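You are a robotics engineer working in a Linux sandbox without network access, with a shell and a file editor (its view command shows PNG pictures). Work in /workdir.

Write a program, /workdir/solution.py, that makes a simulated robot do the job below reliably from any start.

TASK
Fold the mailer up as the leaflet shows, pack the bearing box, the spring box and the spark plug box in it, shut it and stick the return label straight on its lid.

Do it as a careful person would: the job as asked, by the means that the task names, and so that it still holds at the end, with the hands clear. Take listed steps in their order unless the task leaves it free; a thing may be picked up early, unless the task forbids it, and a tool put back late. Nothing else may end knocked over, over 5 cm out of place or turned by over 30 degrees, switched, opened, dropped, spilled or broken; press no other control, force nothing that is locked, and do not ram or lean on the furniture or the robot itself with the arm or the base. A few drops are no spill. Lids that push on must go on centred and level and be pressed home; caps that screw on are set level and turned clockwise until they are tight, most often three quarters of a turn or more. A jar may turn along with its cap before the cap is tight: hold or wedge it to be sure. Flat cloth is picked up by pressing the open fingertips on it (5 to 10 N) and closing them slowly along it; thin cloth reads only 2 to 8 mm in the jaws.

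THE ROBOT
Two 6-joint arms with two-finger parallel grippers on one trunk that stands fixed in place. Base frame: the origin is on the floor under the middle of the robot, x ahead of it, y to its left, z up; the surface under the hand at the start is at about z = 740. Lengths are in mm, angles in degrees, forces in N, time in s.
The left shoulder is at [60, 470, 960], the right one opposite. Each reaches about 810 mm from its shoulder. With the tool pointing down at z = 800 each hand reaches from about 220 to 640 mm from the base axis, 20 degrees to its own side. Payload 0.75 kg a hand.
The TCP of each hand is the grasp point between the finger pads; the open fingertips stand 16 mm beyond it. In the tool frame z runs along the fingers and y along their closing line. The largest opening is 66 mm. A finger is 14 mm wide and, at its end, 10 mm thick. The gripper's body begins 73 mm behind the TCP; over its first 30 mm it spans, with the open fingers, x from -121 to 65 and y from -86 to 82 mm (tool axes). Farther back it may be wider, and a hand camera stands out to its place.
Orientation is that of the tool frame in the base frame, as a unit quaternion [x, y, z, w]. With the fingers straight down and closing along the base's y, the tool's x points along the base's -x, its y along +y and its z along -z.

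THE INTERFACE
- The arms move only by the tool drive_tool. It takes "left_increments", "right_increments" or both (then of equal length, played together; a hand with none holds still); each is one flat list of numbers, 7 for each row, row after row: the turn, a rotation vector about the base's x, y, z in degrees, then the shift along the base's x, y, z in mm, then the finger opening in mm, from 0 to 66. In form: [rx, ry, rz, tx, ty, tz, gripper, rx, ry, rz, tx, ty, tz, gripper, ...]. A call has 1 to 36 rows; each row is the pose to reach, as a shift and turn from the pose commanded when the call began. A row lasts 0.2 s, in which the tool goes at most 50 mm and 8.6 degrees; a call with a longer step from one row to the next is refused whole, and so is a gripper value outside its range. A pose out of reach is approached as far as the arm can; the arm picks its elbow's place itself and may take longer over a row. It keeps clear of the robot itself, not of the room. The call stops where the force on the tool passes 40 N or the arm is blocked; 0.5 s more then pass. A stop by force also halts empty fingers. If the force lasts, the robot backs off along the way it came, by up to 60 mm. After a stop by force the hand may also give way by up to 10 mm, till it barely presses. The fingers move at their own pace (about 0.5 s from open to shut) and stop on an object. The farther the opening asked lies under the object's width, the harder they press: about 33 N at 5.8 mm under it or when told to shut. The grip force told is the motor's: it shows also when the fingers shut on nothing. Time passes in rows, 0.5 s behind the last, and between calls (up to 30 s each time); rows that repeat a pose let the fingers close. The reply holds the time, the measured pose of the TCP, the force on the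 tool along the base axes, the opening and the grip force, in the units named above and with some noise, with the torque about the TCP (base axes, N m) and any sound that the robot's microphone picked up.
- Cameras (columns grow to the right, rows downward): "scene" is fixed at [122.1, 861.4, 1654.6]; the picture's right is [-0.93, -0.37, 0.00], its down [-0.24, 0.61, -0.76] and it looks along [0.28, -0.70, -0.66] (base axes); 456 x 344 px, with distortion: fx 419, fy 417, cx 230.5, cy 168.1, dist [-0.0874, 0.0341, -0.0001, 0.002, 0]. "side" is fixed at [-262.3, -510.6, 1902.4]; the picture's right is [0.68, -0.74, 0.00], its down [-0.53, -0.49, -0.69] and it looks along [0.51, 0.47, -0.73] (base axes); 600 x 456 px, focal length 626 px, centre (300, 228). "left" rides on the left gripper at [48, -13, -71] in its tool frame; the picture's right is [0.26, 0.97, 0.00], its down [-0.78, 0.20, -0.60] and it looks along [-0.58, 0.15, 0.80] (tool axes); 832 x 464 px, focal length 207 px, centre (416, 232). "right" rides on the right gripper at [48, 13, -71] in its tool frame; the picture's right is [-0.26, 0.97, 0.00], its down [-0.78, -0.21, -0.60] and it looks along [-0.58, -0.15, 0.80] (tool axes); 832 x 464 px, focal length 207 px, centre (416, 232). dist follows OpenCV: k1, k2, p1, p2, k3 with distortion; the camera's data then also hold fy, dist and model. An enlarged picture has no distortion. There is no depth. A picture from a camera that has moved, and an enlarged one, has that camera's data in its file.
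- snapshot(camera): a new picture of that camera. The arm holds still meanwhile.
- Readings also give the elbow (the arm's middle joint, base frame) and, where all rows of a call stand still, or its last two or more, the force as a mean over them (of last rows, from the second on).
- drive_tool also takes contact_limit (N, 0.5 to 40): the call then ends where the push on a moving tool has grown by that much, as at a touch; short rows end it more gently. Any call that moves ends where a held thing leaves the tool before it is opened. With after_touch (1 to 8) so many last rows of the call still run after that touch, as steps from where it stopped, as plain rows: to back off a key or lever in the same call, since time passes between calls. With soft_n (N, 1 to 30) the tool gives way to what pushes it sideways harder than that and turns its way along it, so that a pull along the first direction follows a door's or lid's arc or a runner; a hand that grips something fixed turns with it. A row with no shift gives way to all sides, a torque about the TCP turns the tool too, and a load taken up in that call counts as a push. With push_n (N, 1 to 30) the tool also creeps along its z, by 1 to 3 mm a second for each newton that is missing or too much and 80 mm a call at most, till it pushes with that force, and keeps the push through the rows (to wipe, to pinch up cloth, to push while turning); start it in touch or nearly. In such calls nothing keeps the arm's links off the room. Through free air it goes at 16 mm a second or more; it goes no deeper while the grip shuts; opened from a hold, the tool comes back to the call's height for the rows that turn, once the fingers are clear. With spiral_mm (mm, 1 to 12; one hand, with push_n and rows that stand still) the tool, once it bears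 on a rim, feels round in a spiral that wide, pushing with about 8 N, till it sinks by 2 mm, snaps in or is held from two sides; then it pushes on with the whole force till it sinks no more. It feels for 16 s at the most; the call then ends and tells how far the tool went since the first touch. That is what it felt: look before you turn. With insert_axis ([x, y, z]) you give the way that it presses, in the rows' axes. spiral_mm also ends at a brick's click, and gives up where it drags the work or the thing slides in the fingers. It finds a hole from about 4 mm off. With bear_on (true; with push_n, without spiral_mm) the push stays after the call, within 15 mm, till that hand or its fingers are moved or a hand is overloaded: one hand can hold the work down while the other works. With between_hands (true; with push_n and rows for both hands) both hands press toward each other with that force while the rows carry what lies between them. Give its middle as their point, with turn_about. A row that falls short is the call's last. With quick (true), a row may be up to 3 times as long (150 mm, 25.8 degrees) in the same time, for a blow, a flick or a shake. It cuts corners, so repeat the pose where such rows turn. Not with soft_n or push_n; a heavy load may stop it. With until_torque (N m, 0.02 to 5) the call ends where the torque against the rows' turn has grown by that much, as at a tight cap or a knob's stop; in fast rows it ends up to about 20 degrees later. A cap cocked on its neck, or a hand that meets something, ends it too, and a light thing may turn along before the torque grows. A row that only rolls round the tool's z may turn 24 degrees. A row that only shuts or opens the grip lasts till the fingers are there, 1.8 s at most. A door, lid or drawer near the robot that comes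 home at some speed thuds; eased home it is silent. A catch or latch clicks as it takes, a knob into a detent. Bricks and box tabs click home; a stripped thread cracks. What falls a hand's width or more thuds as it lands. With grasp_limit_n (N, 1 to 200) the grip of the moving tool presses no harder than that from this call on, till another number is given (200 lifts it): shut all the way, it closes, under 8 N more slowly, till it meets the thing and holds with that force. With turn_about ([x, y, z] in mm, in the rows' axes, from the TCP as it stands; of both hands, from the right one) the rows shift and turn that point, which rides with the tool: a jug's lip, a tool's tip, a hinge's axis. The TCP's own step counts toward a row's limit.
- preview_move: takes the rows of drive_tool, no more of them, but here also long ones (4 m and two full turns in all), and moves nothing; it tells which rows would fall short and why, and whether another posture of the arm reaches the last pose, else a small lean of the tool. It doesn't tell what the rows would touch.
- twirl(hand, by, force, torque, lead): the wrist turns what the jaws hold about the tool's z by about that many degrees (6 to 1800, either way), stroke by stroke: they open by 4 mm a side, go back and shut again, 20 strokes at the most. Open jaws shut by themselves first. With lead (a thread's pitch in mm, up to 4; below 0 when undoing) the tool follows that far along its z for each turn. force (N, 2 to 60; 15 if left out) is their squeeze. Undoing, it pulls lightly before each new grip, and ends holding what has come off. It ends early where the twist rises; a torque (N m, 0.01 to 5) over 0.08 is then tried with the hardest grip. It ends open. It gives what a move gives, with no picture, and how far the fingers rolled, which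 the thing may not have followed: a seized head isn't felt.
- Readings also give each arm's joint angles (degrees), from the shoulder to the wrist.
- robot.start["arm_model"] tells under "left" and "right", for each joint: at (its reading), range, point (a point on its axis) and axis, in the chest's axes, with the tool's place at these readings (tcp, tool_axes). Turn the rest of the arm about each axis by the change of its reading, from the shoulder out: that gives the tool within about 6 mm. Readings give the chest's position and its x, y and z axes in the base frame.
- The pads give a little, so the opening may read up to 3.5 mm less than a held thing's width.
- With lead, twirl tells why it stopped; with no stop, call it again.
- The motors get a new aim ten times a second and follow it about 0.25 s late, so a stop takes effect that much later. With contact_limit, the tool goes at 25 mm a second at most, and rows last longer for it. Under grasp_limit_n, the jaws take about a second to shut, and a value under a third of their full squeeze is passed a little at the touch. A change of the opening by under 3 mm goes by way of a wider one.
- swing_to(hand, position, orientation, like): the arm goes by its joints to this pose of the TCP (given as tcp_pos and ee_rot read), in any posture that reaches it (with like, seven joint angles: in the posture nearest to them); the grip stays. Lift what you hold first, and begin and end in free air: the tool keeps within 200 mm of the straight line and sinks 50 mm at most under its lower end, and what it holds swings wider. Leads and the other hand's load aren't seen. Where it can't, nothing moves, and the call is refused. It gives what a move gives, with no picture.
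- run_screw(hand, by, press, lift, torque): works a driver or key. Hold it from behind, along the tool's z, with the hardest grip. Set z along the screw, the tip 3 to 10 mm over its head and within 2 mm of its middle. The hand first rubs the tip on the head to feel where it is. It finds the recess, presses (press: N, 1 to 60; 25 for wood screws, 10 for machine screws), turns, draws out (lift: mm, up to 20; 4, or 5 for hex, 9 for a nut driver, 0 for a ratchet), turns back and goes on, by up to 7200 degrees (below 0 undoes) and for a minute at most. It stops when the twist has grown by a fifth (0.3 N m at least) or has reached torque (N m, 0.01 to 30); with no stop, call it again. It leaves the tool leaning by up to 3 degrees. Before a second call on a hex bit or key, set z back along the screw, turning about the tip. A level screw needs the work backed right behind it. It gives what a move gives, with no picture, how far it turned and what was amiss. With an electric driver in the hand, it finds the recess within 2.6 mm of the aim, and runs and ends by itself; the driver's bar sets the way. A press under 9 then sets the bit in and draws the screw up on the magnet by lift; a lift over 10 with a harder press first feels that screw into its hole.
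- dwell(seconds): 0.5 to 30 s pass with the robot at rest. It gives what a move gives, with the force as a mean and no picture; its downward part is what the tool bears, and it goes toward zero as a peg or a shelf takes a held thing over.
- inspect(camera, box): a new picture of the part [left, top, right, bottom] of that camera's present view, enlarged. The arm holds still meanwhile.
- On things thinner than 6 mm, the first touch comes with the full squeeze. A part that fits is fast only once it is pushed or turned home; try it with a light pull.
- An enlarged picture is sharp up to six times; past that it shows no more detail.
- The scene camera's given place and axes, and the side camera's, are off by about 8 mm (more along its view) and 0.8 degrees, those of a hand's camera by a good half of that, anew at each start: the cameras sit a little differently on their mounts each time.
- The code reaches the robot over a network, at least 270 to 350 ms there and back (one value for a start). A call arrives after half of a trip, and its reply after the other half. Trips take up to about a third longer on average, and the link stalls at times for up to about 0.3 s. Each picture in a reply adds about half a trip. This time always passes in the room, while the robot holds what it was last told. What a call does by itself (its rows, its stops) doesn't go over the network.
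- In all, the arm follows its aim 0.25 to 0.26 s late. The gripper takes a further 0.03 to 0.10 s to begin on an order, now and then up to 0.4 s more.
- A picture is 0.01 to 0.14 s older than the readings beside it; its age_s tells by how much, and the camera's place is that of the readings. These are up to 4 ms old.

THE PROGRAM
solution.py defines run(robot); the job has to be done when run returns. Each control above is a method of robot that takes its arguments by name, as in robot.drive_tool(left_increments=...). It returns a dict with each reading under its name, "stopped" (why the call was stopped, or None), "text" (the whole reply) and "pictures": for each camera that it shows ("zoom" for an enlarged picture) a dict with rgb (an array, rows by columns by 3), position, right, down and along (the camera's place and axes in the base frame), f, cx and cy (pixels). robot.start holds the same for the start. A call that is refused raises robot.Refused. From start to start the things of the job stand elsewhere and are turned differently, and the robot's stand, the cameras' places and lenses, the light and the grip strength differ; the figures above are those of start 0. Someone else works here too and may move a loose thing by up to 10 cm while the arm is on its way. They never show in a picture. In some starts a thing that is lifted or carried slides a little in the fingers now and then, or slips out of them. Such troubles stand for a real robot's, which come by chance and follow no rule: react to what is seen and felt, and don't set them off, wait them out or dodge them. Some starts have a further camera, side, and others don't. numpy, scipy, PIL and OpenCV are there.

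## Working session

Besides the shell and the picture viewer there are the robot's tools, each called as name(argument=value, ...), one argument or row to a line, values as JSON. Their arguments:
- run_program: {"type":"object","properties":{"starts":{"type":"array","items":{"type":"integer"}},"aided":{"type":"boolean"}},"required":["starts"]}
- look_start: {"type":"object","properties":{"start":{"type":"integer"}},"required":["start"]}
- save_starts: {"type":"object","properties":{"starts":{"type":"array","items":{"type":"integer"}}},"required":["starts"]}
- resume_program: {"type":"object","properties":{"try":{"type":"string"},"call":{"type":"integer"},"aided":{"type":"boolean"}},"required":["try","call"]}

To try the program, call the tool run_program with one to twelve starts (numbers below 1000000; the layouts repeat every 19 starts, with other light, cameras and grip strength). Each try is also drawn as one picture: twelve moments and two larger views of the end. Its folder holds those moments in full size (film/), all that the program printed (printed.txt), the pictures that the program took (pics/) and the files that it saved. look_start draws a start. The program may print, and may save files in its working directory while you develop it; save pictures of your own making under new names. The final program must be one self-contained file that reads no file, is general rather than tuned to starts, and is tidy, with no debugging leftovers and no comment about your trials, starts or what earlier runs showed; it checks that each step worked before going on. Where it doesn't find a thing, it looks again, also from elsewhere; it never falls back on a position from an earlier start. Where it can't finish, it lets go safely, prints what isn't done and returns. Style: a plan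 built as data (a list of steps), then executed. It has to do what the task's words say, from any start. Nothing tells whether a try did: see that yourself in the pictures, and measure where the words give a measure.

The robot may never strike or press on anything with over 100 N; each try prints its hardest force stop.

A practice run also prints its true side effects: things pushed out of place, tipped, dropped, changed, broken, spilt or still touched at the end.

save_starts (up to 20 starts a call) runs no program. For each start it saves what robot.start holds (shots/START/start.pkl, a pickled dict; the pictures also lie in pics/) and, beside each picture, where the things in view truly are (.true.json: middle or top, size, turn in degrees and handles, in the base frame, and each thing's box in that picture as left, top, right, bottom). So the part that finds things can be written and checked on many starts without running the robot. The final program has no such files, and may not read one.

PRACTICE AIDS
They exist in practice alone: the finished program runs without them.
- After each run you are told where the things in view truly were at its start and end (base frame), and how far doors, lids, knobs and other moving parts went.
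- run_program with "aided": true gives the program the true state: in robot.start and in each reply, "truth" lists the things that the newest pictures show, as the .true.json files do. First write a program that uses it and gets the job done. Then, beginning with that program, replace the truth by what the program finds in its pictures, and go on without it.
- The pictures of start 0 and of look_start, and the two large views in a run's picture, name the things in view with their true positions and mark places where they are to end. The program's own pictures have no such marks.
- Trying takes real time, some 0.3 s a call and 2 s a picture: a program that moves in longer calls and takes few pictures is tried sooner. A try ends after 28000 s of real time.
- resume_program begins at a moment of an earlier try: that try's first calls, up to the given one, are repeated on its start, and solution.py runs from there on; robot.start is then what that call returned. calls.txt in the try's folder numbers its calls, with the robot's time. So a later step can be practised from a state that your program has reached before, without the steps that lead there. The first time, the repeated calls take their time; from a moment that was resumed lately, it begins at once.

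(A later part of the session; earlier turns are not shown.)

```bash
cd /workdir; cat s/e_pack.py
```

```text
# ---------------------------------------------------------------- packing and shutting

SLOTS = {'bearing box': (-41, 7, 0), 'spring box': (45, -7, 0), 'spark plug box': (4, 0, 7)}
PACKING_LEAN, ANY_LEAN = [-16], [-33, -16, 0, 16, 30]


def grip_point(name):
    return Z * (BOXES[name][2] - 12)


def grip_opening(name):
    return min(66, BOXES[name][1] + 26)


class Packing(Folding):
    """The left hand moves the boxes. A grip is the tool's axes in the box's frame, whose x runs along the box."""

    def other_boxes(self, name):
        return [place.out(box_body(other)) for other, place in self.boxes.items() if other != name]

    def in_tray(self, name):
        return (abs(self.mailer.into(self.boxes[name].origin)[:2]) < (85, 42)).all() and bool(self.locked)

    def grip_room(self, name, place, grip):
        """How much room the left arm has to come down on a box that lies at this place."""
        p, R = place.out(grip_point(name)), place.R @ grip
        marks = [p - R[:, 2] * 100, p]
        if not self.m.can('left', WORLD, [Key(marks[0], R, swing=True, rows=1), *map(Key, marks)]):
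            return -1
        others = self.other_boxes(name) + [self.mailer.out(slab) for slab in self.standing()]
        return min(self.room('left', mark, R, grip_opening(name), others) for mark in marks)

    def best_grip(self, name, place, leans):
        """The grip with the most room, and that room."""
        length, width, _ = BOXES[name]
        options = [(turn(Z * a) @ aim(lean(tilt, 0), X), abs(tilt) / 20)
                   for a in range(0, 360, 90 if length == width else 180) for tilt in leans]
        rated = [(grip, self.grip_room(name, place, grip), cost) for grip, cost in options]
        return max(rated, key=lambda option: min(option[1], 18) - option[2] + option[1] / 100)[:2]

    def seek(self, name):
        """Look for a box all over the table."""
        x, y, _ = self.mailer.origin
        self.find_box(name, self.overview() + self.shoot_from(left=(480, 330, 330, 0, (560, 260)), right=FAR_EYES[0])
                      + self.shoot_from(left=(x - 40, y + 60, 330, -90, (x, y + 60))))

    def sight(self, name, place, slack):
        """Where the box is, if the left hand sees it near this place; else the hand draws back and it is sought."""
        try:
            seen = self.find_box(name, self.shoot('left'))
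        except Failed:
            seen = 0
        shift = place.into(self.boxes[name].origin)[:2]
        spin = wrap(self.boxes[name].yaw - place.yaw, 90 if name == 'bearing box' else 180)
        if seen > 0.5 and np.linalg.norm(shift) < slack and abs(spin) < slack:
            return place.moved(*shift, spin)
        self.go(WORLD, left=[Key(self.m.arms['left'].tips()[0] - self.m.arms['left'].tips()[1][:, 2] * 50)])
        if seen <= 0.5:
            self.seek(name)
        return None

    def fetch(self, name):
        """Draw a box that is hard to grip to a better place, under one fingertip."""
        start, corners, others = self.boxes[name], filled([box_body(name)]), self.other_boxes(name)
        about = [*others, self.leaflet.out(LEAFLET), *map(self.mailer.out, self.standing(0))]
        inward, top, options = unit((SHOULDER['left'] - start.origin) * (1, 1, 0)), Z * (BOXES[name][2] + 3), []
        for way, far in itertools.product(map(polar, range(90, 271, 30)), (45, 80)):
            places = [Frame(*(start.origin + way * d)[:2], start.yaw) for d in np.linspace(12, far, 5)]
            if min(distance(place.out(corners), about) for place in places) > 6:
                options += [(self.best_grip(name, places[-1], ANY_LEAN)[1], way, far)]
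        for _, way, far in sorted(options, key=lambda option: -option[0]):
            for R in (aim(inward * sind(tilt) + Z * cosd(tilt), inward) for tilt in (20, 32, 44)):
                p = start.origin + top - way * 5
                marks = [p - R[:, 2] * 100, p, p + way * far, p + way * far - R[:, 2] * 100]
                if (min(self.room('left', mark, R, 0, others) for mark in marks) > 6
                        and self.m.can('left', WORLD, [Key(marks[0], R, swing=True), *map(Key, marks)])):
                    return self.draw(name, p - start.origin, R, way, far)

    def draw(self, name, p, R, way, far):
        self.go(WORLD, left=[Key(self.boxes[name].origin + p - R[:, 2] * 100, R, 66, swing=True)])
        place = self.sight(name, self.boxes[name], 15)
        if place:
            p, pull = place.origin + p, way * 4 - Z * 7
            self.go(WORLD, left=[Key(p + Z * 12, grip=0), Key(p, rows=2), Key(p, push=-Z * 7, rows=3), Key(push=pull, rows=2),
                                 Key(p + way * far, push=pull, rows=far // 5), Key(rows=3), Key(p + way * far + Z * 15),
                                 Key(p + way * far - R[:, 2] * 100, grip=66)])
            self.find_box(name, self.shoot('left'))

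    def pick(self, name, leans):
        """Lift a box; tells the grip."""
        p, opening = grip_point(name), grip_opening(name)
        for _ in range(5):
            place = self.boxes[name]
            grip, room = self.best_grip(name, place, leans)
            if room < 2:
                raise Failed(f'the {name} is out of reach')
            self.go(place, left=[Key(p - grip[:, 2] * 100, grip, 66, swing=True)])
            place = self.sight(name, place, 15)
            if place:
                self.go(place, left=[Key(p - grip[:, 2] * 30 + Z * 5, grip)])
                place = self.sight(name, place, 6)
            if place:
                break
        else:
            raise Failed(f'the {name} is not clearly seen')
        self.go(place, left=[Key(p - grip[:, 2] * 25, grip, opening, rows=2), Key(p, rows=3), Key(p, grip=0, rows=4), Key(rows=2)])
        self.check_grip(name)
        self.loads['left'] = name, grip
        self.go(place, True, left=[Key(p + Z * 20, rows=2), Key(p - grip[:, 2] * 70 + Z * 20)])
        self.check_grip(name)
        return grip

    def grips(self, name):
        return -6 < self.m.opening('left') - BOXES[name][1] < 4

    def check_grip(self, name):
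        if not self.grips(name):
            raise Failed(f'the {name} is not between the jaws')

    def set_down(self, place):
        name, grip = self.loads['left']
        p = grip_point(name)
        self.go(place, True, left=[Key(p - grip[:, 2] * 70 + Z * 20, grip, swing=True), Key(p + Z * 20), Key(p + Z, rows=3)])
        self.check_grip(name)
        del self.loads['left']
        self.go(place, left=[Key(grip=grip_opening(name), rows=3), Key(rows=1), Key(p - grip[:, 2] * 30), Key(p - grip[:, 2] * 100, grip=66)])
        self.find_box(name, self.shoot('left'))

    def put_back(self):
        """A box that is still between the jaws goes back to where it was taken from."""
        name, p = self.loads['left'][0], self.m.arms['left'].tips()[0]
        if self.grips(name):
            self.go(WORLD, True, left=[Key((*p[:2], max(p[2], TABLE + 105)))])
            self.set_down(self.boxes[name])
        self.loads.pop('left', None)

    def sweep(self):
        """Convex bodies round all places that the blank and the hands at work on it will pass."""
        blank = np.vstack(OUTLINES)
        parts = [place.out(blank) for place in [*self.glide(self.station('back'), 1, 9), self.station('ears')]]
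        parts += [self.station(stage).out(np.vstack([blank, room])) for stage, room in (('front', FLAP_ROOM), ('tray', EAR_ROOM))]
        return [np.vstack([corners - Z * 80, corners + Z * 80]) for corners in parts]

    def well_placed(self, name, place, zone, room=5):
        return ((not zone or distance(place.out(filled([box_body(name)])), zone) > 15 + room)
                and self.best_grip(name, place, PACKING_LEAN)[1] > room)

    def set_aside(self, name, zone=()):
        """Unless a box lies clear of the zone and can be gripped for packing, move it to the nearest place where it does."""
        if self.tries:
            self.seek(name)
        for _ in range(3):
            if not self.in_tray(name) and self.best_grip(name, self.boxes[name], ANY_LEAN)[1] < 8:
                self.fetch(name)
        if self.in_tray(name) or self.well_placed(name, self.boxes[name], zone):
            return
        grip = self.pick(name, ANY_LEAN)
        start, corners, others = self.boxes[name], filled([box_body(name)]), self.other_boxes(name)

        def gap(place):
            return distance(place.out(corners), others)
        places = [Frame(*p) for p in itertools.product(range(320, 590, 25), range(360, 536, 25), range(0, 360, 45))
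                  if p[1] <= max(460, self.leaflet.origin[1] + 430)]
        for place in sorted(places, key=lambda place: np.linalg.norm(place.origin - start.origin) - 5 * min(gap(place), 60)):
            if (gap(place) > 22 and self.leaflet.into(place.out(corners))[:, 1].min() > -430
                    and self.grip_room(name, place, grip) > 7 and self.well_placed(name, place, zone, 10)):
                return self.set_down(place)
        raise Failed(f'there is no room for the {name}')

    def make_room(self, name):
        self.set_aside(name, self.sweep())

    def pack(self, name):
        """Lower a box into the tray, allowing for how far it has slid in the jaws."""
        self.set_aside(name)
        if self.in_tray(name):
            return
        self.pick(name, PACKING_LEAN)
        (x, tilt, drop), width = SLOTS[name], BOXES[name][1]
        R = turn(Y * tilt) @ turn(Z * 90) @ aim(lean(PACKING_LEAN[0], 0), X)
        p, above = vec(x, 4, CARD + drop + abs(sind(tilt)) * width / 2) + grip_point(name), vec(x / 2, -4, 105)
        self.go(None, True, left=[Key((-300, -50, 130), R, swing=True), Key(above)])
        self.check_grip(name)
        held = self.mailer.moved(*above[:2], 90, above[2] - grip_point(name)[2])
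        found, seen = measure(self.shoot('left'), name, box_body(name) @ turn(X * tilt).T, held)
        p -= Y * held.into(found.origin)[0] * (seen > 0.25)
        self.go(None, True, left=[Key(p + (-x / 10, 0, 25)), Key(p, rows=4)])
        del self.loads['left']
        self.go(left=[Key(rows=1), Key(grip=width + 7, rows=3), Key(rows=1), Key(p + (-x / 8, 0, 30), rows=3), Key(above), Key(grip=66, rows=3)])
        self.find_box(name, self.shoot('left'))
        self.go(left=[Key((-250, -40, 130))])
        if not self.in_tray(name):
            raise Failed(f'the {name} is not in the tray')


class Shutting(Packing):
    """The lid goes down with its wings and its tuck inside."""

    def fold_wing(self, hand):
        s, wing = SIDE[hand], f'{hand} wing'
        poses = {0: (1, 27, -4), 80: (-15, 42, -5), 156: (-25, 36, -15)}

        def key(a, gap=0, **how):
            flex = 0 if gap else 6 * cosd(a) * min(a / 15, 1)
            return self.bear(wing, {**self.angles, 'lid': self.angles['lid'] + flex, wing: a}, (s * 132, 176),
                             slant(*along(a, poses), s), gap, force=3, **how)
        self.push_over(hand, key, self.angles[wing], 146)

    def crease_tuck(self):
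        """Slip the jaws over the tuck and turn them about its hinge."""
        def key(a, grip, back=0, rows=2, swing=False):
            Rf, tf = fold_up({**self.angles, 'tuck': a})['tuck']
            body = Rf @ polar(122 - a * 0.15)
            return Key(Rf @ vec(22, 240, CARD / 2) + tf + body * back, aim(body, -X), grip, rows=rows, swing=swing)
        rest = self.angles['tuck']
        self.go(left=[key(rest, 44, 75, None, True), key(rest, 44, rows=5), key(rest, 7, rows=3)]
                + [key(a, 7) for a in np.linspace(rest, 94, 11)])
        self.m.wait(6)
        self.go(left=[key(a, 7, rows=1) for a in np.linspace(88, 52, 8)] + [key(52, 30, rows=3), key(52, 30, 75, 4)])

    def tuck_key(self, lid, tuck, reach, force, tilt, grip, side=0, gap=0, rows=2):
        """The front fingertip bears on the tuck, `reach` from its hinge; the other one stands over the lid."""
        back = np.interp(tuck, (75, 95), (91, 84.5))
        Rf, tf = fold_up({'back': back, 'lid': lid + 90 - back, 'tuck': tuck})['tuck']
        R, normal = aim(lean(side, tilt), -X), Rf[:, 2]
        front = -np.sign(R[1, 1])
        edge = vec(5 * np.tanh(8 * normal @ R[:, 0]), front * (grip / 2 + 7 * np.clip(front * 8 * normal @ R[:, 1], 0, 1)), 0)
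        return Key(Rf @ vec(np.interp(lid, (0, 50), (20, 42)), 229.5 + reach, -gap) + tf, R, grip, normal * force, rows, edge)

    def lid_key(self, lid, tilt, grip, force=1, drag=0, gap=0, rows=2):
        """The rear fingertip bears on the lid."""
        Rf, tf = fold_up({'back': 86, 'lid': lid + 4})['lid']
        R = aim(lean(-22, tilt), -X)
        return Key(Rf @ vec(42, 204, -gap) + tf, R, grip, Rf[:, 2] * force + Rf[:, 1] * drag, rows, (0, np.sign(R[1, 1]) * grip / 2, 0))

    def shut(self):
        """With the jaws astride the corner of lid and tuck, bring the tuck down behind the front wall; press the lid home."""
        lid, tuck = self.angles['back'] + self.angles['lid'] - 90, self.angles['tuck']
        start = self.tuck_key(lid, tuck, 35, 0, 5, 66, -28, gap=15, rows=None)
        self.go(left=[Key(start.p + (0, -25, 45), start.R, 66, at=start.at, swing=True), start])
        path = [(lid, tuck, 35, 0, 5, 66, -28), (13, 64, 35, 2.5, 0, 66, -26), (30, 74, 34, 3.5, -12, 66, -24),
                (45, 90, 33, 5, -24, 48, -22), (55, 107, 33, 6, -30, 37, -22), (69, 103, 32, 4.5, -28, 37, -22)]
        self.both('left', [self.tuck_key(*row) for a, b in zip(path, path[1:]) for row in np.linspace(a, b, 4)[1:]], -4 * X)
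        self.both('left', [self.lid_key(71, -12, 44, rows=3), self.lid_key(74, -5, 66, rows=3)]
                  + [self.lid_key(a, -5, 66, 3) for a in (79, 84, 89)] + [self.lid_key(91, -5, 66, 12, 5, rows=4)], -4 * X)
        self.m.wait(15)
        self.both('left', [self.lid_key(90, -5, 66, 0, gap=gap) for gap in (0, 10, 60)], -4 * X)
```

```bash
cd /workdir; cat s/g_job.py s/f_label.py s/c_watch.py
```

```text
# ---------------------------------------------------------------- the plan

class Step:
    """what: in words; action, details: the method and its arguments; hold: how the mailer is held meanwhile;
    bends: the angles that it should leave hinges at; least: the angles that show it is done;
    slack: how much less will do after two tries; locks: those hinges then stay as they are; tries: how often to try.
    """

    def __init__(self, what, action, *details, hold=None, bends=None, least=None, slack=0, locks=False, tries=4):
        self.what, self.action, self.details, self.hold = what, action, details, hold
        self.bends, self.least, self.slack, self.locks, self.tries = bends or {}, least or {}, slack, locks, tries


def ear_steps(hand):
    hold, front, back = (OTHER[hand], 'clamp'), f'{hand} front ear', f'{hand} back ear'
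    return [Step(f'fold the {front} in', Job.fold_ear, hand, 'front', hold=hold, bends={front: 91}, least={front: 68}),
            Step(f'fold the {back} in', Job.fold_ear, hand, 'back', hold=hold, bends={back: 93, front: 86, 'back': 75},
                 least={back: 68}),
            Step(f'set the {front} square again', Job.fold_ear, hand, 'front', 104, 1, hold=hold, bends={front: 91},
                 least={front: 85}, slack=8)]


def side_steps(hand):
    hold, outer, inner = (OTHER[hand], 'clamp'), f'{hand} outer', f'{hand} inner'
    square = dict.fromkeys([outer, inner, f'{hand} front ear', f'{hand} back ear'], 90)
    return [Step('stand the back wall upright', Job.nudge_back_wall, hand, hold=hold, bends={'back': 87},
                 least={'back': 83}, slack=5),
            Step(f'lift the {hand} side flap', Job.nick, hand, SIDE_FLAP[hand], 4, 52, hold=hold, bends={inner: 8}, least={inner: 3.5}),
            Step(f'raise the {hand} side', Job.raise_side, hand, hold=hold, bends={outer: 48, inner: 14}, least={outer: 32}),
            Step(f'roll the {hand} side over and lock it', Job.roll_side, hand, hold=hold, bends=square,
                 least={outer: 82, inner: 80}, locks=True)]


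def make_plan():
    by_right, by_left = ('right', 'press', (0, -6), (14, 0), (-1, 0, 0)), ('left', 'press', (15, 15), (-16, 4), (1, 0, 0))
    by_flap, by_wall = ('right', 'press', (214, 0), (9, 0), (-1, 0, 0)), ('right', 'steady')
    return [
        Step('look round', Job.survey),
        *(Step(f'move the {name} out of the way', Job.make_room, name) for name in BOXES),
        Step('lay the blank square', Job.slide, 'back', tries=10),
        Step('lift the lid end', Job.nick, 'left', LID_FLAP, 3.8, 40, hold=by_right, bends={'back': 5}, least={'back': 2}),
        Step('raise the back wall', Job.lift, 'left', LID_FLAP, 68, 12, 2.2, 12, hold=by_right,
             bends={'back': 30, 'lid': 0}, least={'back': 24}),
        Step('turn the blank', Job.slide, 'front', tries=6),
        Step('lift the front edge', Job.nick, 'right', FRONT_FLAP, 2.7, 36, hold=by_left, bends={'front': 9}, least={'front': 5}),
        Step('raise the front wall', Job.lift, 'right', FRONT_FLAP, 100, 9, 2.5, 0.5, hold=by_left,
             bends={'front': 53}, least={'front': 32}),
        Step('fold the back wall up', Job.set_back_wall, hold=by_flap,
             bends={'back': 87, 'lid': 0, 'left back ear': -12, 'right back ear': -12}, least={'back': 84}, slack=6),
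        Step('fold the front wall up', Job.set_front_wall, hold=by_flap,
             bends={'front': 87, 'left front ear': -9, 'right front ear': -9}, least={'front': 74}),
        Step('lay the tray square', Job.carry, 'ears', hold=('right', 'clamp')),
        *ear_steps('right'),
        Step('bring the tray to the middle', Job.carry, 'tray', hold=('left', 'clamp')),
        *ear_steps('left'), *side_steps('left'), *side_steps('right'),
        *(Step(f'pack the {name}', Job.pack, name) for name in BOXES),
        Step('fold the right wing in', Job.fold_wing, 'right', hold=('left', 'clamp', 32, 12),
             bends={'right wing': 92, 'lid': 2}, least={'right wing': 78}),
        Step('fold the left wing in', Job.fold_wing, 'left', hold=('right', 'clamp', 28, 8),
             bends={'left wing': 92, 'lid': 2}, least={'left wing': 78}),
        Step('crease the tuck', Job.crease_tuck, hold=by_wall, bends={'tuck': 50, 'lid': 3}, least={'tuck': 32}),
        Step('shut the lid', Job.shut, hold=by_wall, bends={'lid': 92, 'tuck': 90}, least={'lid': 84}),
        Step('stick the label on', Job.stick_label, tries=6),
        Step('press the label down', Job.press_label, tries=2),
    ]


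class Job(Labelling):
    """Carries out the steps: each is checked, and tried again if it has not worked."""

    def reached(self, step):
        done = all(self.angles[hinge] >= least - step.slack * (self.tries > 1) for hinge, least in step.least.items())
        if done and step.locks:
            self.locked.update(step.bends)
        return done

    def withdraw(self, hand):
        """Back a hand away from whatever it touches."""
        p, R = self.m.arms[hand].tips()
        grip = min(66, max(self.m.opening(hand), 0) + 12)
        for way in (-R[:, 2] * 80 + Z * 10, Z * 80, -R[:, 2] * 30):
            try:
                return self.go(WORLD, **{hand: [Key(grip=grip, rows=3), Key(p + way, rows=6)]})
            except Failed:
                pass

    def stand_back(self):
        """Set down a box, and take the hands off the mailer."""
        if 'left' in self.loads:
            self.put_back()
        for hand in self.free_hands():
            if self.m.arms[hand].tips()[0][2] < TABLE + 200:
                self.withdraw(hand)
        self.let_go()

    def attempt(self, step, after_trouble):
        if after_trouble:
            self.stand_back()
        if self.errors and step.action is not Job.survey:
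            if after_trouble:
                self.look(step.bends, step.bends)
            if step.least and self.reached(step):
                return True
            self.secure(step.hold)
        step.action(self, *step.details)
        if step.least:
            self.look(step.bends, step.least)
        return self.reached(step)

    def perform(self, step):
        trouble = None
        for self.tries in range(step.tries):
            try:
                if self.attempt(step, bool(trouble)):
                    return
                trouble = None
            except (Failed, self.m.robot.Refused) as why:
                trouble = why
            print(f'{self.m.reply["time"]:.0f} s, {step.what}: {trouble or "it does not stay"}')
        raise Failed(trouble or 'it does not stay')

    def finish(self):
        for _ in range(3):
            try:
                self.stand_back()
                return self.go(WORLD, **{hand: [gaze(hand, 400, 330, 420, 180, (480, 250))] for hand in self.free_hands()})
            except (Failed, self.m.robot.Refused) as why:
                print(f'clear the hands: {why}')


def run(robot):
    job, plan = Job(Motion(robot)), make_plan()
    for i, step in enumerate(plan):
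        try:
            job.perform(step)
        except Failed as why:
            print(f'Could not {step.what}: {why}.', 'Not done:', *(f'- {rest.what}' for rest in plan[i:]), sep='\n')
            break
    else:
        print('The mailer is folded, packed, shut and labelled.')
    job.finish()


# ---------------------------------------------------------------- the label

LID_TOP, JAW_SLOPE, HOVER = 65.0, 21.0, 45.0


class Labelling(Shutting):
    """Poses on the label are in its frame: y from the free end, which is gripped, toward the end on the feeder."""

    label_grip = None

    def label_key(self, shift=(0, 0, 0), grip=0, back=0, **how):
        askew, camera = self.label_grip
        body = polar(askew - 90, JAW_SLOPE)
        return Key(vec(min(askew * 0.4, 16), -27, 0) + shift + body * back, aim(body, polar(askew) * camera), grip, **how)

    def label_spot(self):
        return self.mailer.moved(20, z=LID_TOP)

    def label_room(self, grip):
        """How much room the right arm has to peel and lay the label with this grip."""
        self.label_grip, room = grip, [15]
        keys = [self.label_key(Z * 30, back=60), self.label_key(), self.label_key(Z * 90)]
        for place in self.label, self.label_spot().moved(z=10):
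            p, R = place.out(keys[0].p), place.R @ keys[0].R
            room += [max((self.m.arms['right'].ease(place, keys, q) for q in postures('right', p - R[:, 2] * TIP, R)), default=-1)]
            room += [distance(place.out(key.p) + gripper_points(26) @ R.T, [PLATFORM]) - 10 for key in keys]
        return min(room) - abs(grip[0] - 30) / 20 - (grip[1] > 0)

    def sight_label(self, views, place, body=LABEL, slack=25):
        """Shift and turn of the label from this place, or None if the pictures do not show it there."""
        x, y, z = place.out(body).mean(0)
        rough, score = search(views, 'paper', z, [body], [grown(body, 15)], ((x - slack, x + slack), (y - slack, y + slack)),
                              place.yaw + np.arange(-slack, slack + 1, 3), 2)
        found, seen = measure(views, 'paper', body, rough.moved(z=place.origin[2] - TABLE))
        return vec(*place.into(found.origin)[:2], wrap(found.yaw - place.yaw)) if score > 0.3 and seen > 0.3 else None

    def from_above(self):
        x, y, _ = self.label_spot().origin
        return self.shoot_from(left=(x, y, LID_TOP + 235, -90, (x, y)))

    def peel_label(self):
        """Find the label from above and check it from near by; the check is waived once it keeps being found in one place."""
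        before = self.label
        self.find_label(self.overview()[1:])
        sure = self.tries > 1 and np.linalg.norm(self.label.origin - before.origin) < 5
        self.label_grip = max(itertools.product(range(0, 76, 5), (-1, 1)), key=self.label_room)
        key = self.label_key
        self.go(self.label, right=[key((0, 0, 30), 66, 60, swing=True)])
        miss = self.sight_label(self.shoot('right'), self.label)
        if not sure and (miss is None or abs(miss).max() > 12):
            raise Failed('the label is not where it was')
        self.go(self.label, right=[key((0, 0, 0), 26, 30), key((0, -3, 0), 26, rows=4), key(rows=5), key(rows=2)])
        self.go(self.label, True, right=[key((0, 0, 8), rows=3), key((0, 3, 25), rows=5), key((0, 8, 50), rows=6), key((0, 5, 90), rows=6)])
        self.loads['right'] = 'label'

    def aim_label(self):
        """Hold the label over the lid and see how it sits in the jaws; tells the frame that will put it on its spot.

        Gripped aslant, the label turns and creeps a little as it flattens out.
        """
        key, spot = self.label_key, self.label_spot().moved(y=-2, yaw=2)
        pivot, axis = key().p, polar(self.label_grip[0])
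        hanging = (LABEL - pivot) @ turn(-axis * JAW_SLOPE).T + pivot
        self.go(spot, True, right=[key((0, 0, 90), swing=True), key((0, 0, HOVER))])
        aimed = spot
        for _ in range(3):
            miss = self.sight_label(self.from_above(), spot.moved(z=HOVER), hanging, 40)
            if miss is None:
                del self.loads['right']
                raise Failed('the label is not between the jaws')
            if abs(miss[:2]).max() < 4 and abs(miss[2]) < 1.3:
                break
            aimed = aimed.moved(yaw=-miss[2]).moved(*-miss[:2])
            self.go(aimed, True, right=[key((0, 0, HOVER), rows=4)])
        return aimed

    def lay_label(self):
        """The right hand lowers the label; the left pins its far end while the right slips off."""
        key, spot, aimed = self.label_key, self.label_spot(), self.aim_label()
        self.go(spot, True, left=[Key((-60, 10, 70), aim(lean(-30, 0), -X), 0, swing=True)])
        self.go(aimed, True, right=[key((0, 3, 28), rows=3), key((0, 1, 12), rows=6)])
        self.go(spot, left=[Key((0, 22, 20)), Key((0, 22, 2), rows=3), Key(push=-Z * 15, rows=5)])
        self.go(aimed, right=[key((0, 1, 16), 10, rows=3), key((0, 1, 16), 10, 10, rows=5), key((0, 1, 8), 10, 32, rows=6),
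                              key((0, 1, 8), 10, 70, rows=6), key((0, 0, 80), 10, 70)])
        self.go(spot, left=[Key(rows=3), Key((0, 22, 15)), Key((-60, 10, 60))])
        self.label_on_lid()
        del self.loads['right']

    def stick_label(self):
        if self.sight_label(self.views, self.label_spot()) is None or self.loads:
            if not self.loads:
                self.peel_label()
            self.lay_label()

    def label_on_lid(self):
        miss = self.sight_label(self.from_above(), self.label_spot())
        if miss is None:
            raise Failed('the label is not on the lid')
        return miss

    def press_label(self):
        """Dab the label down all over, drawing the lid toward the front wall, and see that the label lies straight."""
        R, push, keys = aim(lean(-15, 0), -X), (0, -2, -7), []
        for y, x in [*itertools.product((30, 15, 0, -15, -30), (0, -24, 24)), (-44, -20)]:
            keys += [Key((x, y, 14), R), Key((x, y, 2), rows=2), Key(push=push, rows=2), Key(push=push, rows=1), Key((x, y, 14), rows=2)]
        self.go(self.label_spot().moved(*self.label_on_lid()), left=[Key((0, 30, 60), R, 0, swing=True), *keys, Key((-30, 0, 70))])
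        askew = self.label_on_lid()[2]
        if abs(askew) > 5:
            raise Failed(f'the label lies {abs(askew):.0f} degrees askew')


# ---------------------------------------------------------------- keeping track of things

BOXES = {'bearing box': (54, 54, 19), 'spring box': (75, 46, 18), 'spark plug box': (88, 24, 22)}
LABEL, FEEDER_TOP = rectangle(70, 80), 75.0
FEEDER = [block((-61, 61), (-19, 103), (-FEEDER_TOP, 0)), block((-35, 35), (-41, 0), (-FEEDER_TOP, 0))]
LEAFLET = np.vstack([block((-215, 215), (-3, 195), [0]), block((-215, 215), [132], [268])])
FAR_EYES = [(340, 260, 360, -90), (500, 300, 260, -40), (420, 290, 280, 165), (510, 270, 260, 70)]
NEAR_EYES = [(265, 30, 290, -95), (250, 30, 285, 136), (290, 135, 320, 20), (260, 75, 305, -40)]


def box_body(name):
    length, width, height = BOXES[name]
    return block((-length / 2, length / 2), (-width / 2, width / 2), (0, height))


def gaze(hand, x, y, height, roll, target=(375, 0)):
    """Put the camera here and point it at a spot on the table; y counts toward the hand's own side."""
    out = -SIDE[hand]
    eye = vec(x, out * y, TABLE + height)
    R = aim(eye - (target[0], out * target[1], TABLE), polar(out * roll)) @ turn(Y * 14)
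    return Key(eye - R @ vec(48, -out * 13, -87), R, 66, swing=True)


class Watching:
    """What is known of the things on the table, and how it is brought up to date.

    Poses on the mailer are in its frame: x to its right, y toward the lid, z up from the table.
    """

    def __init__(self, motion):
        self.m, self.errors = motion, None
        self.mailer = self.label = self.leaflet = None
        self.angles, self.boxes, self.views = dict.fromkeys(HINGES, 0.0), {}, []
        self.held, self.fresh, self.locked, self.loads, self.tries = None, False, {}, {}, 0

    def go(self, frame=None, carrying=False, **keys):
        self.fresh = False
        self.m.go(frame or self.mailer, keys, carrying)

    def where(self, hand):
        p, R = self.m.arms[hand].tips()
        return self.mailer.into(p), self.mailer.R.T @ R

    def feeder(self):
        return [self.label.out(part) for part in FEEDER] if self.label else []

    def shoot(self, *hands):
        self.m.wait(0.5)
        shots = [Shot(self.m, hand, self.feeder()) for hand in hands]
        return [shot.corrected(self.errors[shot.hand]) for shot in shots] if self.errors else shots

    def shoot_from(self, **eyes):
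        self.go(WORLD, **{hand: [gaze(hand, *eye)] for hand, eye in eyes.items()})
        return self.shoot(*eyes)

    def overview(self):
        """Both cameras high over their halves of the table; from elsewhere at each new try."""
        eye = 400 + self.tries % 2 * 50, 330 - self.tries % 3 * 50, 420, 180, (480, 250)
        return self.shoot_from(left=eye, right=eye)

    def survey(self):
        """Look at the flat blank from all round, which also shows the errors of the arms' readings; find the rest."""
        self.errors = None
        for hand in HANDS:
            self.m.settle(hand)
        shots = self.overview()
        for left, right in [*zip(FAR_EYES, NEAR_EYES), *zip(NEAR_EYES[::-1], FAR_EYES[::-1]), (FAR_EYES[0],) * 2]:
            shots += self.shoot_from(left=left, right=right)
        self.mailer, self.errors = calibrate(shots)
        for hand, arm in self.m.arms.items():
            arm.offset = np.radians(self.errors[hand][:6])
            self.m.settle(hand)
        views = [shot.corrected(self.errors[shot.hand]) for shot in shots]
        self.leaflet, score = search(views, 'paper', TABLE, [rectangle(420, 16) + Y * 8], [rectangle(480, 40) - Y * 4],
                                     ((520, 900), (-250, 350)), range(-112, -67, 2))
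        if score < 0.4:
            raise Failed('the leaflet is not to be seen')
        self.find_label(views)
        for name in BOXES:
            self.find_box(name, views)

    def find_label(self, views):
        place, score = search(views, 'paper', TABLE + FEEDER_TOP, [LABEL], [grown(LABEL, 20)],
                              ((230, 760), (-600, -150)), range(-156, -22, 4))
        if score < 0.35:
            raise Failed('the label is not to be seen')
        self.label = measure(views, 'paper', LABEL, place.moved(z=FEEDER_TOP))[0]

    def find_box(self, name, views):
        length, width, height = BOXES[name]
        outline = rectangle(length, width)
        place, score = search(views, name, TABLE + height * 0.8, [outline], [grown(outline, 20)],
                              ((170, 850), (-450, 700)), range(0, 180, 6))
        if score < 0.3:
            raise Failed(f'the {name} is not to be seen')
        self.boxes[name], seen = measure(views, name, box_body(name), place)
        return seen

    def room(self, hand, p, R, opening=0, others=()):
        """How far a hand with its fingertips at p is from the limits of its joints and from what stands about."""
        reach = leeway(inverse(hand, p - R[:, 2] * TIP, R))
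        about = [self.leaflet.out(LEAFLET), *self.feeder(), PLATFORM + (10, 0, 10), *others]
        return reach if reach < 0 else min(reach, distance(p + gripper_points(opening) @ R.T, about))

    def parked(self, hand, aslant=False):
        """Clear of the mailer, with the camera on it from the side or from a front corner."""
        s, square = SIDE[hand], turn(Z * (-90 - self.mailer.yaw))
        p, tilt, camera = ((195, -130, 275), (23, -25), -40) if aslant else ((215, -55, 245), (24, -8), 11)
        return Key(square @ (vec(p) * (s, 1, 1)), square @ aim(lean(*tilt) * (s, 1, 1), polar(camera) * (s, 1, 1)), 66, swing=True)

    def free_hands(self):
        return [hand for hand in HANDS if hand not in self.loads and not (self.held and self.held[0] == hand)]

    def look(self, bends=None, doubtful=()):
        """Park the free hands and see where the mailer is and how it is folded; see `follow`."""
        hands, self.views = self.free_hands(), []
        for aslant in (False, True):
            self.go(**{hand: [self.parked(hand, aslant)] for hand in hands})
            self.views += self.shoot(*hands)
            if (aslant or not bends and len(hands) > 1) and self.track(bends or {}, doubtful):
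                self.fresh = True
                return
        raise Failed('the mailer is not clearly seen')

    def track(self, bends, doubtful):
        shape, seen = follow(self.views, Shape(self.mailer, self.angles), bends, doubtful)
        if seen > 0.55:
            self.mailer, self.angles = shape.place, {**shape.angles, **self.locked}
        return seen > 0.55
```

```bash
cd /workdir; cat s/d_fold.py
```

```text
# ---------------------------------------------------------------- folding

PRESS, CLAMP_PRESS = 26.0, 15.0
FLAP_ROOM = block((-265, 265), (-62, 74), [20])
EAR_ROOM = np.vstack([block((-288, 288), (-60, 105), [20]), block((-264, 264), (-135, 150), [20])])
DRAG_SPOTS = [(name.format(hand), (s * x, y), bonus) for hand, s in SIDE.items() for name, x, y, bonus in (
    ('{} inner', 203, 0, 25), ('{} inner', 200, 38, 0), ('{} outer', 135, 30, 0), ('{} wing', 118, 183, 0),
    ('{} front ear', 126, -84, 0), ('front', 45, -88, 0), ('tuck', 45, 258, 0))]


def along(a, points):
    """Linear interpolation in a table of {angle: value}."""
    return vec([np.interp(a, list(points), column) for column in np.array([vec(v) for v in points.values()]).T])


class Flap:
    """A flap on a level hinge, as the flank of the shut fingers lifts it by its edge.

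    panel: where the edge is; hinge: a point on the hinge; way: where the flap points when flat;
    reach: from there to the edge; stiff: the force that bends it; tilt: {angle: the hand's lean};
    camera: the side that the camera is on.
    """

    def __init__(self, panel, hinge, way, reach, stiff, tilt, camera):
        self.panel, self.hinge, self.way, self.reach = panel, vec(*hinge, CARD / 2), way, reach
        self.stiff, self.tilt, self.camera = stiff, tilt, camera

    def angle(self, angles):
        """How far round the hinge the edge has come."""
        R, t = fold_up(angles)[self.panel]
        edge = R @ (self.hinge + self.way * self.reach) + t - self.hinge
        return np.degrees(np.arctan2(edge[2], edge @ self.way))

    def key(self, a, depth=0, gap=0, rise=0, squeeze=0, bend=0, down=0, rows=2, swing=False):
        """The edge lies `depth` up the flank; once the flap leans over, the fingertip bears on its face."""
        out, round_ = self.way * cosd(a) + Z * sind(a), Z * cosd(a) - self.way * sind(a)
        R = aim(lean(*along(a, self.tilt)), self.camera)
        flank = -np.sign(R[:, 1] @ self.way)
        over = (R[:, 1] * flank * FLANK - R[:, 2]) @ round_ < 0
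        r, depth = (self.reach - depth, 0) if over else (self.reach, depth)
        return Key(self.hinge + out * r - round_ * CARD / 2 + self.way * gap + Z * rise, R, 0,
                   (round_ * bend - out * squeeze) * self.stiff - Z * down, rows,
                   (0, flank * (FINGER + FLANK * depth), -depth), swing)


LID_FLAP = Flap('left wing', (-113, 56.5), Y, 158, 1.8, {0: (-4, -8), 25: (-13, 0), 50: (-20, 12), 80: (-26, 14)}, -X + Y * 0.3)
FRONT_FLAP = Flap('front', (88, -56.5), -Y, 63, 4.5, {0: (0, 10), 34: (3, 8), 60: (9, 5), 100: (18, -5)}, X)
FRONT_WALL = Flap('front', (45, -56.5), -Y, 63, 4.5,
                  {45: (-10, 3), 75: (-15, 0), 100: (-15, -11), 125: (-15, -24), 151: (-20, -32)}, -X)
SIDE_FLAP = {hand: Flap(f'{hand} inner', (s * 169.7, -2), s * X, 63.3, 2.5, {0: (-s * 9, 0), 52: (-s * 7, 0)}, Y)
             for hand, s in SIDE.items()}


class Holding(Watching):
    """One hand keeps the mailer in place while the other works. A hold is (hand, the way to hold, its details)."""

    def press(self, hand, spot, tilt, camera):
        """Press the blank to the table at this spot."""
        body, p = lean(*tilt), vec(*spot, CARD + 1.5)
        R = aim(body, camera)
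        return [Key((SIDE[hand] * 190, -25, 110), R, 0, swing=True), Key(p + body * 80 + Z * 8), Key(p + Z * 8),
                Key(p, rows=2), Key(p, push=-Z * PRESS, rows=3)]

    def clamp(self, hand, x=42, tilt=36):
        """Take the front wall in the jaws and press the tray to the table with it."""
        s = SIDE[hand]
        body = lean(s * tilt, 0)
        p, R = vec(s * x, -56.5, 45), aim(body, -s * X)
        return [Key((s * 190, -100, 150), R, 44, swing=True), Key(p + body * 70 - Y * 44), Key(p + body * 50 - Y * 4),
                Key(p - Y * 4), Key(p, grip=0, rows=5), Key(rows=2), Key(push=-Z * CLAMP_PRESS, rows=3)]

    def steady(self, hand):
        """Press on top of a side wall, clear of the lid and its wing."""
        s = SIDE[hand]
        p, R = vec(s * 101, 0, 68), aim(lean(s * 38, 0), -s * X)
        return [Key(p + (s * 90, -20, 80), R, 0, swing=True), Key(p + (s * 8, 0, 25)), Key(p + Z * 3, rows=3),
                Key(p, push=(-s * 4, 0, -24), rows=4)]

    def let_go(self):
        if not self.held:
            return
        (hand, how, *_), self.held = self.held, None
        s, (p, R) = SIDE[hand], self.where(hand)
        if how == 'clamp':
            keys = [Key(rows=3), Key(grip=24, rows=3), Key(p - R[:, 2] * 50, rows=4), Key(p - R[:, 2] * 70 - Y * 44),
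                    Key((s * 190, -100, 150))]
        else:
            keys = [Key(rows=2), Key(p + Z * 12, rows=2), Key(p + Z * 12 - R[:, 2] * 80), Key((s * 190, -25, 140))]
        self.go(**{hand: keys})

    def hand_over(self, hold):
        """Press with the other hand before letting go: with its lid half raised, the blank easily tips over."""
        hand, _, *details = hold
        self.go(**{hand: self.press(hand, *details)})
        self.let_go()
        self.held = hold

    def secure(self, hold):
        """Have the mailer held this way or not at all, and know where it is."""
        if self.held and hold and hold[:2] == (OTHER[self.held[0]], 'press'):
            self.hand_over(hold)
        if hold != self.held or hold and self.m.astray(hold[0]) > 8:
            self.let_go()
        if not self.fresh:
            self.look()
        if hold != self.held:
            (hand, how, *details), before = hold, self.mailer
            self.held = hold
            self.go(**{hand: getattr(self, how)(hand, *details)})
            self.look()
            if np.linalg.norm(self.mailer.origin - before.origin) > 10 or abs(wrap(self.mailer.yaw - before.yaw)) > 6:
                raise Failed('the mailer has moved')
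            if how == 'clamp' and self.m.opening(hand) > 8:
                raise Failed('the front wall is not between the jaws')

    def both(self, hand, keys, inward=0):
        """Play these keys while the holding hand takes up their sideways push."""
        press = Z * self.m.arms[OTHER[hand]].push[2] + inward
        self.go(**{hand: keys, OTHER[hand]: [Key(push=press - k.push * (0.8, 0.8, 0), rows=k.rows) for k in keys]})


class Sliding(Holding):
    """Moving the blank over the table."""

    def station(self, stage):
        """Where the mailer is to lie at a stage of the work: within reach, and clear of the leaflet and the feeder."""
        x, y, yaw = (355, 50, -69) if stage in ('back', 'front') else (370, 20, -92)
        while stage == 'back' and x > 280 and self.leaflet.into(Frame(x, y, yaw).out(PANELS['tuck'][3]))[:, 1].max() > -18:
            x -= 5
        needed = filled([EAR_ROOM if stage == 'ears' else FLAP_ROOM])
        while y < 130 and distance(Frame(x, y, yaw).out(needed), self.feeder()) < 8:
            y += 5
        return Frame(x, y, yaw)

    def glide(self, goal, part, steps):
        """The blank's places on this part of the way to the goal, as it turns about its middle."""
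        a, b, spin = self.mailer.moved(y=50), goal.moved(y=50), wrap(goal.yaw - self.mailer.yaw)
        return [Frame(*(a.origin + (b.origin - a.origin) * t)[:2], a.yaw + spin * t).moved(y=-50)
                for t in np.linspace(0, part, steps)]

    def standing(self, height=12):
        """The panels that stand this high over the table, as convex bodies."""
        slabs = [np.vstack([outline - Z * CARD / 2, outline + Z * CARD / 2]) @ R.T + t
                 for outline, (R, t) in zip(OUTLINES, fold_up(self.angles).values())]
        return [slab for slab in slabs if slab[:, 2].max() > height]

    def drag_spot(self, hand, places):
        """The path of the flat spot farthest to this hand's side that it can follow along these places, and its axes."""
        placed, out = fold_up(self.angles), -SIDE[hand]
        paths = [(np.array([place.out((*spot, CARD + 3.5)) for place in places]), bonus) for name, spot, bonus in DRAG_SPOTS
                 if (placed[name][0] @ (*spot, 0) + placed[name][1])[2] < 4]
        standing = self.standing()
        for path, _ in sorted(paths, key=lambda option: -min(out * option[0][:, 1]) - option[1])[:6]:
            marks = [(path[i] + Z * z, places[i]) for i, z in ((0, 90), (0, 0), (len(path) // 2, 0), (-1, 0), (-1, 90))]
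            for tilt, camera in (((0, 25), -X), ((0, 25), X), ((-22, 0), -out * Y), ((-18, 0), out * Y),
                                 ((14, 20), -X), ((26, 24), -X - out * Y / 2), ((-6, 3), -X)):
                R = aim(lean(tilt[0], out * tilt[1]), camera)
                if (all(self.room(hand, p, R, 0, map(place.out, standing)) > 6 for p, place in marks)
                        and self.m.can(hand, WORLD, [Key(marks[0][0], R, swing=True), *(Key(p) for p, _ in marks)])):
                    return path, R
        return None

    def drag(self, goal):
        """Slide the blank under two fingertips, as far toward the goal as they can take it in one go."""
        spin, shift = abs(wrap(goal.yaw - self.mailer.yaw)), np.linalg.norm(goal.origin - self.mailer.origin)
        for part in min(1.15, 60 / (spin + 1)) * 0.8 ** np.arange(10):
            places = self.glide(goal, part, int(part * np.hypot(shift / 4.5, spin / 1.3)) + 3)
            left, right = (self.drag_spot(hand, places) for hand in HANDS)
            if left and right and min(left[0][:, 1] - right[0][:, 1]) > 215:
                break
        else:
            raise Failed('no two spots of the blank are in reach')
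        keys = {}
        for hand, (path, R) in zip(HANDS, (left, right)):
            pulls = [Key(b, push=unit(b - a + 1e-6) * 6.6 - Z * 12, rows=1) for a, b in zip(path, path[1:])]
            keys[hand] = [Key(path[0] + Z * 90, R, 0, swing=True), Key(path[0] + Z * 10, rows=4), Key(path[0], rows=2),
                          Key(path[0], push=-Z * 12, rows=3), *pulls, Key(push=pulls[-1].push, rows=2), Key(rows=3),
                          Key(path[-1] + Z * 90)]
        self.go(WORLD, **keys)
        self.mailer = self.glide(goal, part * 0.85, 2)[-1]

    def lies_at(self, goal):
        miss = goal.origin - self.mailer.origin
        return abs(miss[0]) < 8 and abs(miss[1]) < 10 and abs(wrap(goal.yaw - self.mailer.yaw)) < 3.5

    def slide(self, stage):
        goal = self.station(stage)
        for _ in range(12):
            if self.lies_at(goal):
                return
            self.drag(goal)
            self.look()
        raise Failed('the blank does not slide into place')

    def carry(self, stage):
        """Move the tray by the wall that is in the jaws."""
        goal, hand = self.station(stage), self.held[0]
        for _ in range(3):
            if self.lies_at(goal):
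                return
            p, R = self.where(hand)
            rows = int(max(np.linalg.norm(goal.out(p) - self.mailer.out(p)) / 8, abs(wrap(goal.yaw - self.mailer.yaw)) / 2)) + 3
            self.go(**{hand: [Key(p + Z, rows=3)]})
            self.go(goal, **{hand: [Key(p + Z, R, rows=rows), Key(p, rows=2), Key(push=-Z * CLAMP_PRESS, rows=3)]})
            self.mailer = goal
            self.look()
        raise Failed('the tray does not slide into place')


class Folding(Sliding):
    """Making a tray of the blank."""

    def nick(self, hand, flap, squeeze, angle):
        """Slide the fingertip along the table up to the edge and lift it by friction, so that it stays a little up."""
        self.go(**{hand: [flap.key(0, gap=8, rise=90, rows=None, swing=True), flap.key(0, gap=8, rise=8, rows=None),
                          flap.key(0, gap=6, rise=2), flap.key(0, gap=5, down=3)]})
        self.both(hand, [flap.key(0, squeeze=squeeze / 2, down=3, rows=3), flap.key(0, squeeze=squeeze, down=2, rows=2),
                         flap.key(0, squeeze=squeeze)]
                  + [flap.key(a, squeeze=squeeze, bend=min(a / 14, 1)) for a in angle * vec(0.08, 0.18, 0.32, 0.5, 0.75, 1)]
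                  + [flap.key(angle * 0.7, squeeze=squeeze * 0.7, bend=0.6), flap.key(angle * 0.45, squeeze=0.5),
                     flap.key(angle * 0.45, gap=12), flap.key(angle * 0.45, gap=15, rise=50, rows=3)])

    def reach_behind(self, hand, flap, depth):
        """Bring the fingertip down behind the raised edge; tells the flap's angle."""
        rest = flap.angle(self.angles)
        self.go(**{hand: [flap.key(rest, depth, gap=14, rise=60, rows=None, swing=True), flap.key(rest, depth, gap=12, rows=None)]})
        return rest

    def ease(self, hand, flap, start, end, depth):
        """Let the flap come back to rest against the finger, and leave it."""
        self.both(hand, [flap.key(a, depth, rows=1) for a in np.linspace(start, end, int((start - end) / 9) + 2)[1:]]
                  + [flap.key(end, depth, gap=12), flap.key(end, depth, gap=15, rise=depth + 35)])

    def lift(self, hand, flap, angle, depth, squeeze, seconds):
        """Bend a nicked flap on to this angle and keep it there a while."""
        depth = min(depth, flap.reach * sind(flap.angle(self.angles)) - 1.5)
        start = self.reach_behind(hand, flap, depth)
        self.both(hand, [flap.key(start, depth, squeeze=squeeze / 2, rows=3)]
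                  + [flap.key(a, depth, squeeze=squeeze * np.interp(a, (35, 75), (1, 0)), bend=min((a - start) / 25, 1))
                     for a in np.linspace(start, angle, int((angle - start) / 11) + 2)[1:]])
        self.m.wait(seconds)
        self.ease(hand, flap, angle, angle * 0.42, depth)

    def bear(self, panel, angles, spot, R, gap=0, force=2, rows=2, beside=()):
        """The shut fingers bear on the outer face of a panel, or of those beside it, with their tips at this spot."""
        placed = fold_up(angles)
        Rf, tf = placed[panel]
        p, normal = Rf @ vec(*spot, 0) + tf, Rf[:, 2]
        off = stand_off(p, R, np.vstack([FACES[name] @ placed[name][0].T + placed[name][1] for name in (panel, *beside)]), -normal)
        return Key(p - normal * (off + gap), R, 0, normal * (0 if gap else force), rows)

    def set_back_wall(self):
        """Bend the back wall far over, so that it springs back to upright."""
        def key(a, bend=1, **how):
            x, y, bent, force, *tilt = along(a, {90: (-114, 198, 8, 2, -32, 22), 105: (-104, 176, 7, 2.5, -40, 24),
                                                 120: (-88, 148, 5, 3, -44, 26), 134: (-72, 112, 0, 5, -38, 24),
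                                                 140: (-70, 109, 0, 5.5, -34, 20), 144: (-70, 109, 0, 10 + 2 * self.tries, -33, 19)})
            push = self.bear('back', {'back': a, 'lid': bent * bend}, (x, y), aim(lean(*tilt), LID_FLAP.camera),
                             force=force, beside=['lid', 'left wing'], **how)
            push.push -= Z * bend * np.interp(a, (110, 144), (0, 4))
            return push
        rest = min(self.reach_behind('left', LID_FLAP, 13), 80)
        self.both('left', [LID_FLAP.key(a, 13, squeeze=np.interp(a, (35, 75), (1, 0)), bend=(a - rest) / (85 - rest))
                           for a in np.linspace(rest, 85, 7)] + [key(a) for a in (92, 100, 107, 114, 120, 125, 130, 134, 140, 144)])
        self.m.wait(15)
        end = key(82, 0, gap=12)
        self.go(left=[key(a, 0, gap=1, rows=1) for a in np.linspace(142, 88, 11)] + [end, Key(end.p + (-90, 0, 30))])

    def set_front_wall(self):
        rest = self.reach_behind('left', FRONT_WALL, 10)
        self.both('left', [FRONT_WALL.key(a, 10, bend=np.interp(a, (rest, 100, 140, 151), (0.1, 1, 1, 1.7)),
                                          squeeze=np.interp(a, (40, 80), (0.5, 0))) for a in np.linspace(rest, 151, 12)])
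        self.m.wait(15)
        self.ease('left', FRONT_WALL, 151, 80, 10)

    def push_over(self, hand, key, start, angle, seconds=15):
        """Push a small flap from its angle far over, keep it there and let it come back to square."""
        out, first, last = X * SIDE[hand], key(start, gap=10), key(80, gap=12)
        self.go(**{hand: [Key(first.p + out * 50 + Z * 80, first.R, 0, swing=True), Key(first.p + out * 8 + Z * 22), first]
                   + [key(a) for a in np.linspace(start, angle, 12)]})
        self.m.wait(seconds)
        self.go(**{hand: [key(a, gap=2, rows=1) for a in np.linspace(angle, 85, 8)] + [last, Key(last.p + out * 25 + Z * 22), Key(last.p + out * 60 + Z * 70)]})

    def fold_ear(self, hand, wall, angle=155, seconds=15):
        s, w, ear = SIDE[hand], 1 if wall == 'back' else -1, f'{hand} {wall} ear'
        poses = {'front': {0: (-1, 47, 50), 80: (-12, 48, 3), 155: (0, 43, 21)},
                 'back': {0: (0, 42, -60), 80: (-20, 42, 6), 155: (-21, 37, -3)}}[wall]

        def key(a, **how):
            return self.bear(ear, {**self.angles, ear: a}, (s * (138 - w * 4), w * 74), slant(*along(a, poses), s), **how)
        self.push_over(hand, key, self.angles[ear], angle, seconds)

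    def nudge_back_wall(self, hand):
        """Folding the ears has pushed the back wall out: stand it up again."""
        s = SIDE[hand]

        def key(a, **how):
            return self.bear(f'{hand} wing', {'back': a, 'lid': 3}, (s * 122, 178), slant(9, 20, 5, s), force=1, **how)
        start, end = key(min(66, self.angles['back'] - 4), gap=8), key(82, gap=8, rows=4)
        self.go(**{hand: [Key(start.p + (s * 90, 0, 30), start.R, 0, swing=True), start] + [key(a) for a in (72, 80, 88, 93, 93)]
                   + [end, Key(end.p + (s * 90, 0, 30))]})

    def side_key(self, hand, outer, top, inner, reach, tilt, grip=0, force=0, squeeze=0, gap=0, rows=2):
        """The inner finger bears on the inner wall, its tip `reach` from that wall's hinge."""
        s, total = SIDE[hand], outer + top + inner
        Rf, tf = fold_up({f'{hand} outer': outer, f'{hand} top': top, f'{hand} inner': inner})[f'{hand} inner']
        R = turn(Y * s * tilt) @ aim(lean(0, -12), polar(90 - s * np.interp(total, (45, 70, 210, 240), (0, 15, 15, 0))))
        depth = 60 - reach if total + tilt < 105 else 0
        flank = (FINGER + FLANK * depth) * np.interp(total + tilt, (170, 190), (1, 0))
        p = Rf @ vec(s * (173.1 + reach + depth), -4, 0) + tf + X * s * gap
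        return Key(p, R, grip, Rf[:, 2] * force - Rf[:, 0] * s * squeeze, rows,
                   (0, -s * np.sign(R[0, 1]) * (grip / 2 + flank), -depth))

    def side_path(self, hand, table):
        return [self.side_key(hand, *row) for (a, _), (b, n) in zip(table, table[1:])
                for row in np.linspace(a, b, n + 1)[1:]]

    def raise_side(self, hand):
        """Stand the side flap up by its edge, and let it spring back part of the way."""
        outer, curl = self.angles[f'{hand} outer'], self.angles[f'{hand} inner']
        start = self.side_key(hand, outer, curl, curl, 50, 4, gap=12, rows=None)
        self.go(**{hand: [Key(start.p + Z * 80, start.R, 0, at=start.at, swing=True), start]})
        rising = [((2, 12, 26, 50, 6, 0, 2, 5), 4), ((13, 13, 28, 50, 10, 0, 2, 3), 3), ((45, 15, 32, 50, 16, 0, 2, 1), 4),
                  ((88, 17, 36, 52, 16, 0, 2, 0), 6)]
        self.both(hand, self.side_path(hand, [((outer, curl, curl, 50, 4, 0, 0, 0), 0), ((outer, curl, curl, 50, 4, 0, 0, 6), 2),
                                              *(row for row in rising if row[0][0] > outer - 10)]))
        self.m.wait(4)
        end = self.side_key(hand, 44, 8, 20, 50, 16, gap=14)
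        self.both(hand, self.side_path(hand, [rising[-1], ((44, 8, 20, 50, 16, 0, 0, 0), 8)]) + [end, Key(end.p + Z * 40, at=end.at)])

    def roll_side(self, hand):
        """Roll the side over the ears. The push begins close to the narrow top, so that the hinge under it creases first."""
        s, outer, curl = SIDE[hand], self.angles[f'{hand} outer'], self.angles[f'{hand} inner']
        top, inner = curl * 0.7, curl * 1.3
        start = self.side_key(hand, outer, top, inner, 12, 9, 56)
        self.go(**{hand: [Key(start.p + (s * 14, 0, 70), start.R, 56, at=start.at, swing=True), Key(start.p + (s * 10, 0, 8), at=start.at)]})
        path = [((outer, top, inner, 12, 9, 56, 0, 0), 0), ((outer, top, inner, 12, 9, 56, 3, 0), 3),
                ((90, top + 8, inner + 4, 12, 14, 56, 6, -1), 6), ((91, 64, inner + 8, 12, 14, 56, 11, -2), 5),
                ((91, 97, min(inner + 8, 56), 13, 8, 56, 12, -2), 5)]
        self.both(hand, self.side_path(hand, path))
        self.m.wait(4)
        self.go(**{hand: self.side_path(hand, [path[-1], ((90, 96, 54, 32, 4, 44, 5, 0), 4), ((90, 90, 68, 45, -2, 30, 4, 0), 3)])})
        self.lock_side(hand)

    def lock_side(self, hand):
        """Pinch the double wall and rock the jaws, which draws the inner wall down, till its tabs click home."""
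        s = SIDE[hand]

        def key(tilt, grip, rows):
            return Key((s * 99, -5, 36), turn(Y * s * tilt) @ aim(lean(0, -12), Y), grip, rows=rows, at=(0, 0, -14))
        for tilt in (9, 11, 13):
            self.go(**{hand: [key(tilt, 24, 3), key(tilt, 0, 5), key(tilt, 0, 1), key(-4 - tilt, 0, 7), key(-4 - tilt, 0, 2)]})
            if 'click' in self.m.heard:
                break
        self.go(**{hand: [key(0, 12, 3), key(0, 30, 3)]})
        self.seat_side(hand)

    def seat_side(self, hand):
        """Press on the fold till the tabs are home."""
        s = SIDE[hand]
        p, R = vec(s * 99, -6, 67.5), aim(lean(0, -12), Y)
        self.go(**{hand: [Key(p + (s, 0, 22), R), Key(p + Z * 15, grip=0, rows=4), Key(p + Z * 3, rows=3), Key(p, push=-Z * 28, rows=6),
                          Key(push=-Z * 28, rows=6), Key(p + Z * 2, rows=3), Key(p + (s * 20, 0, 50))]})
```

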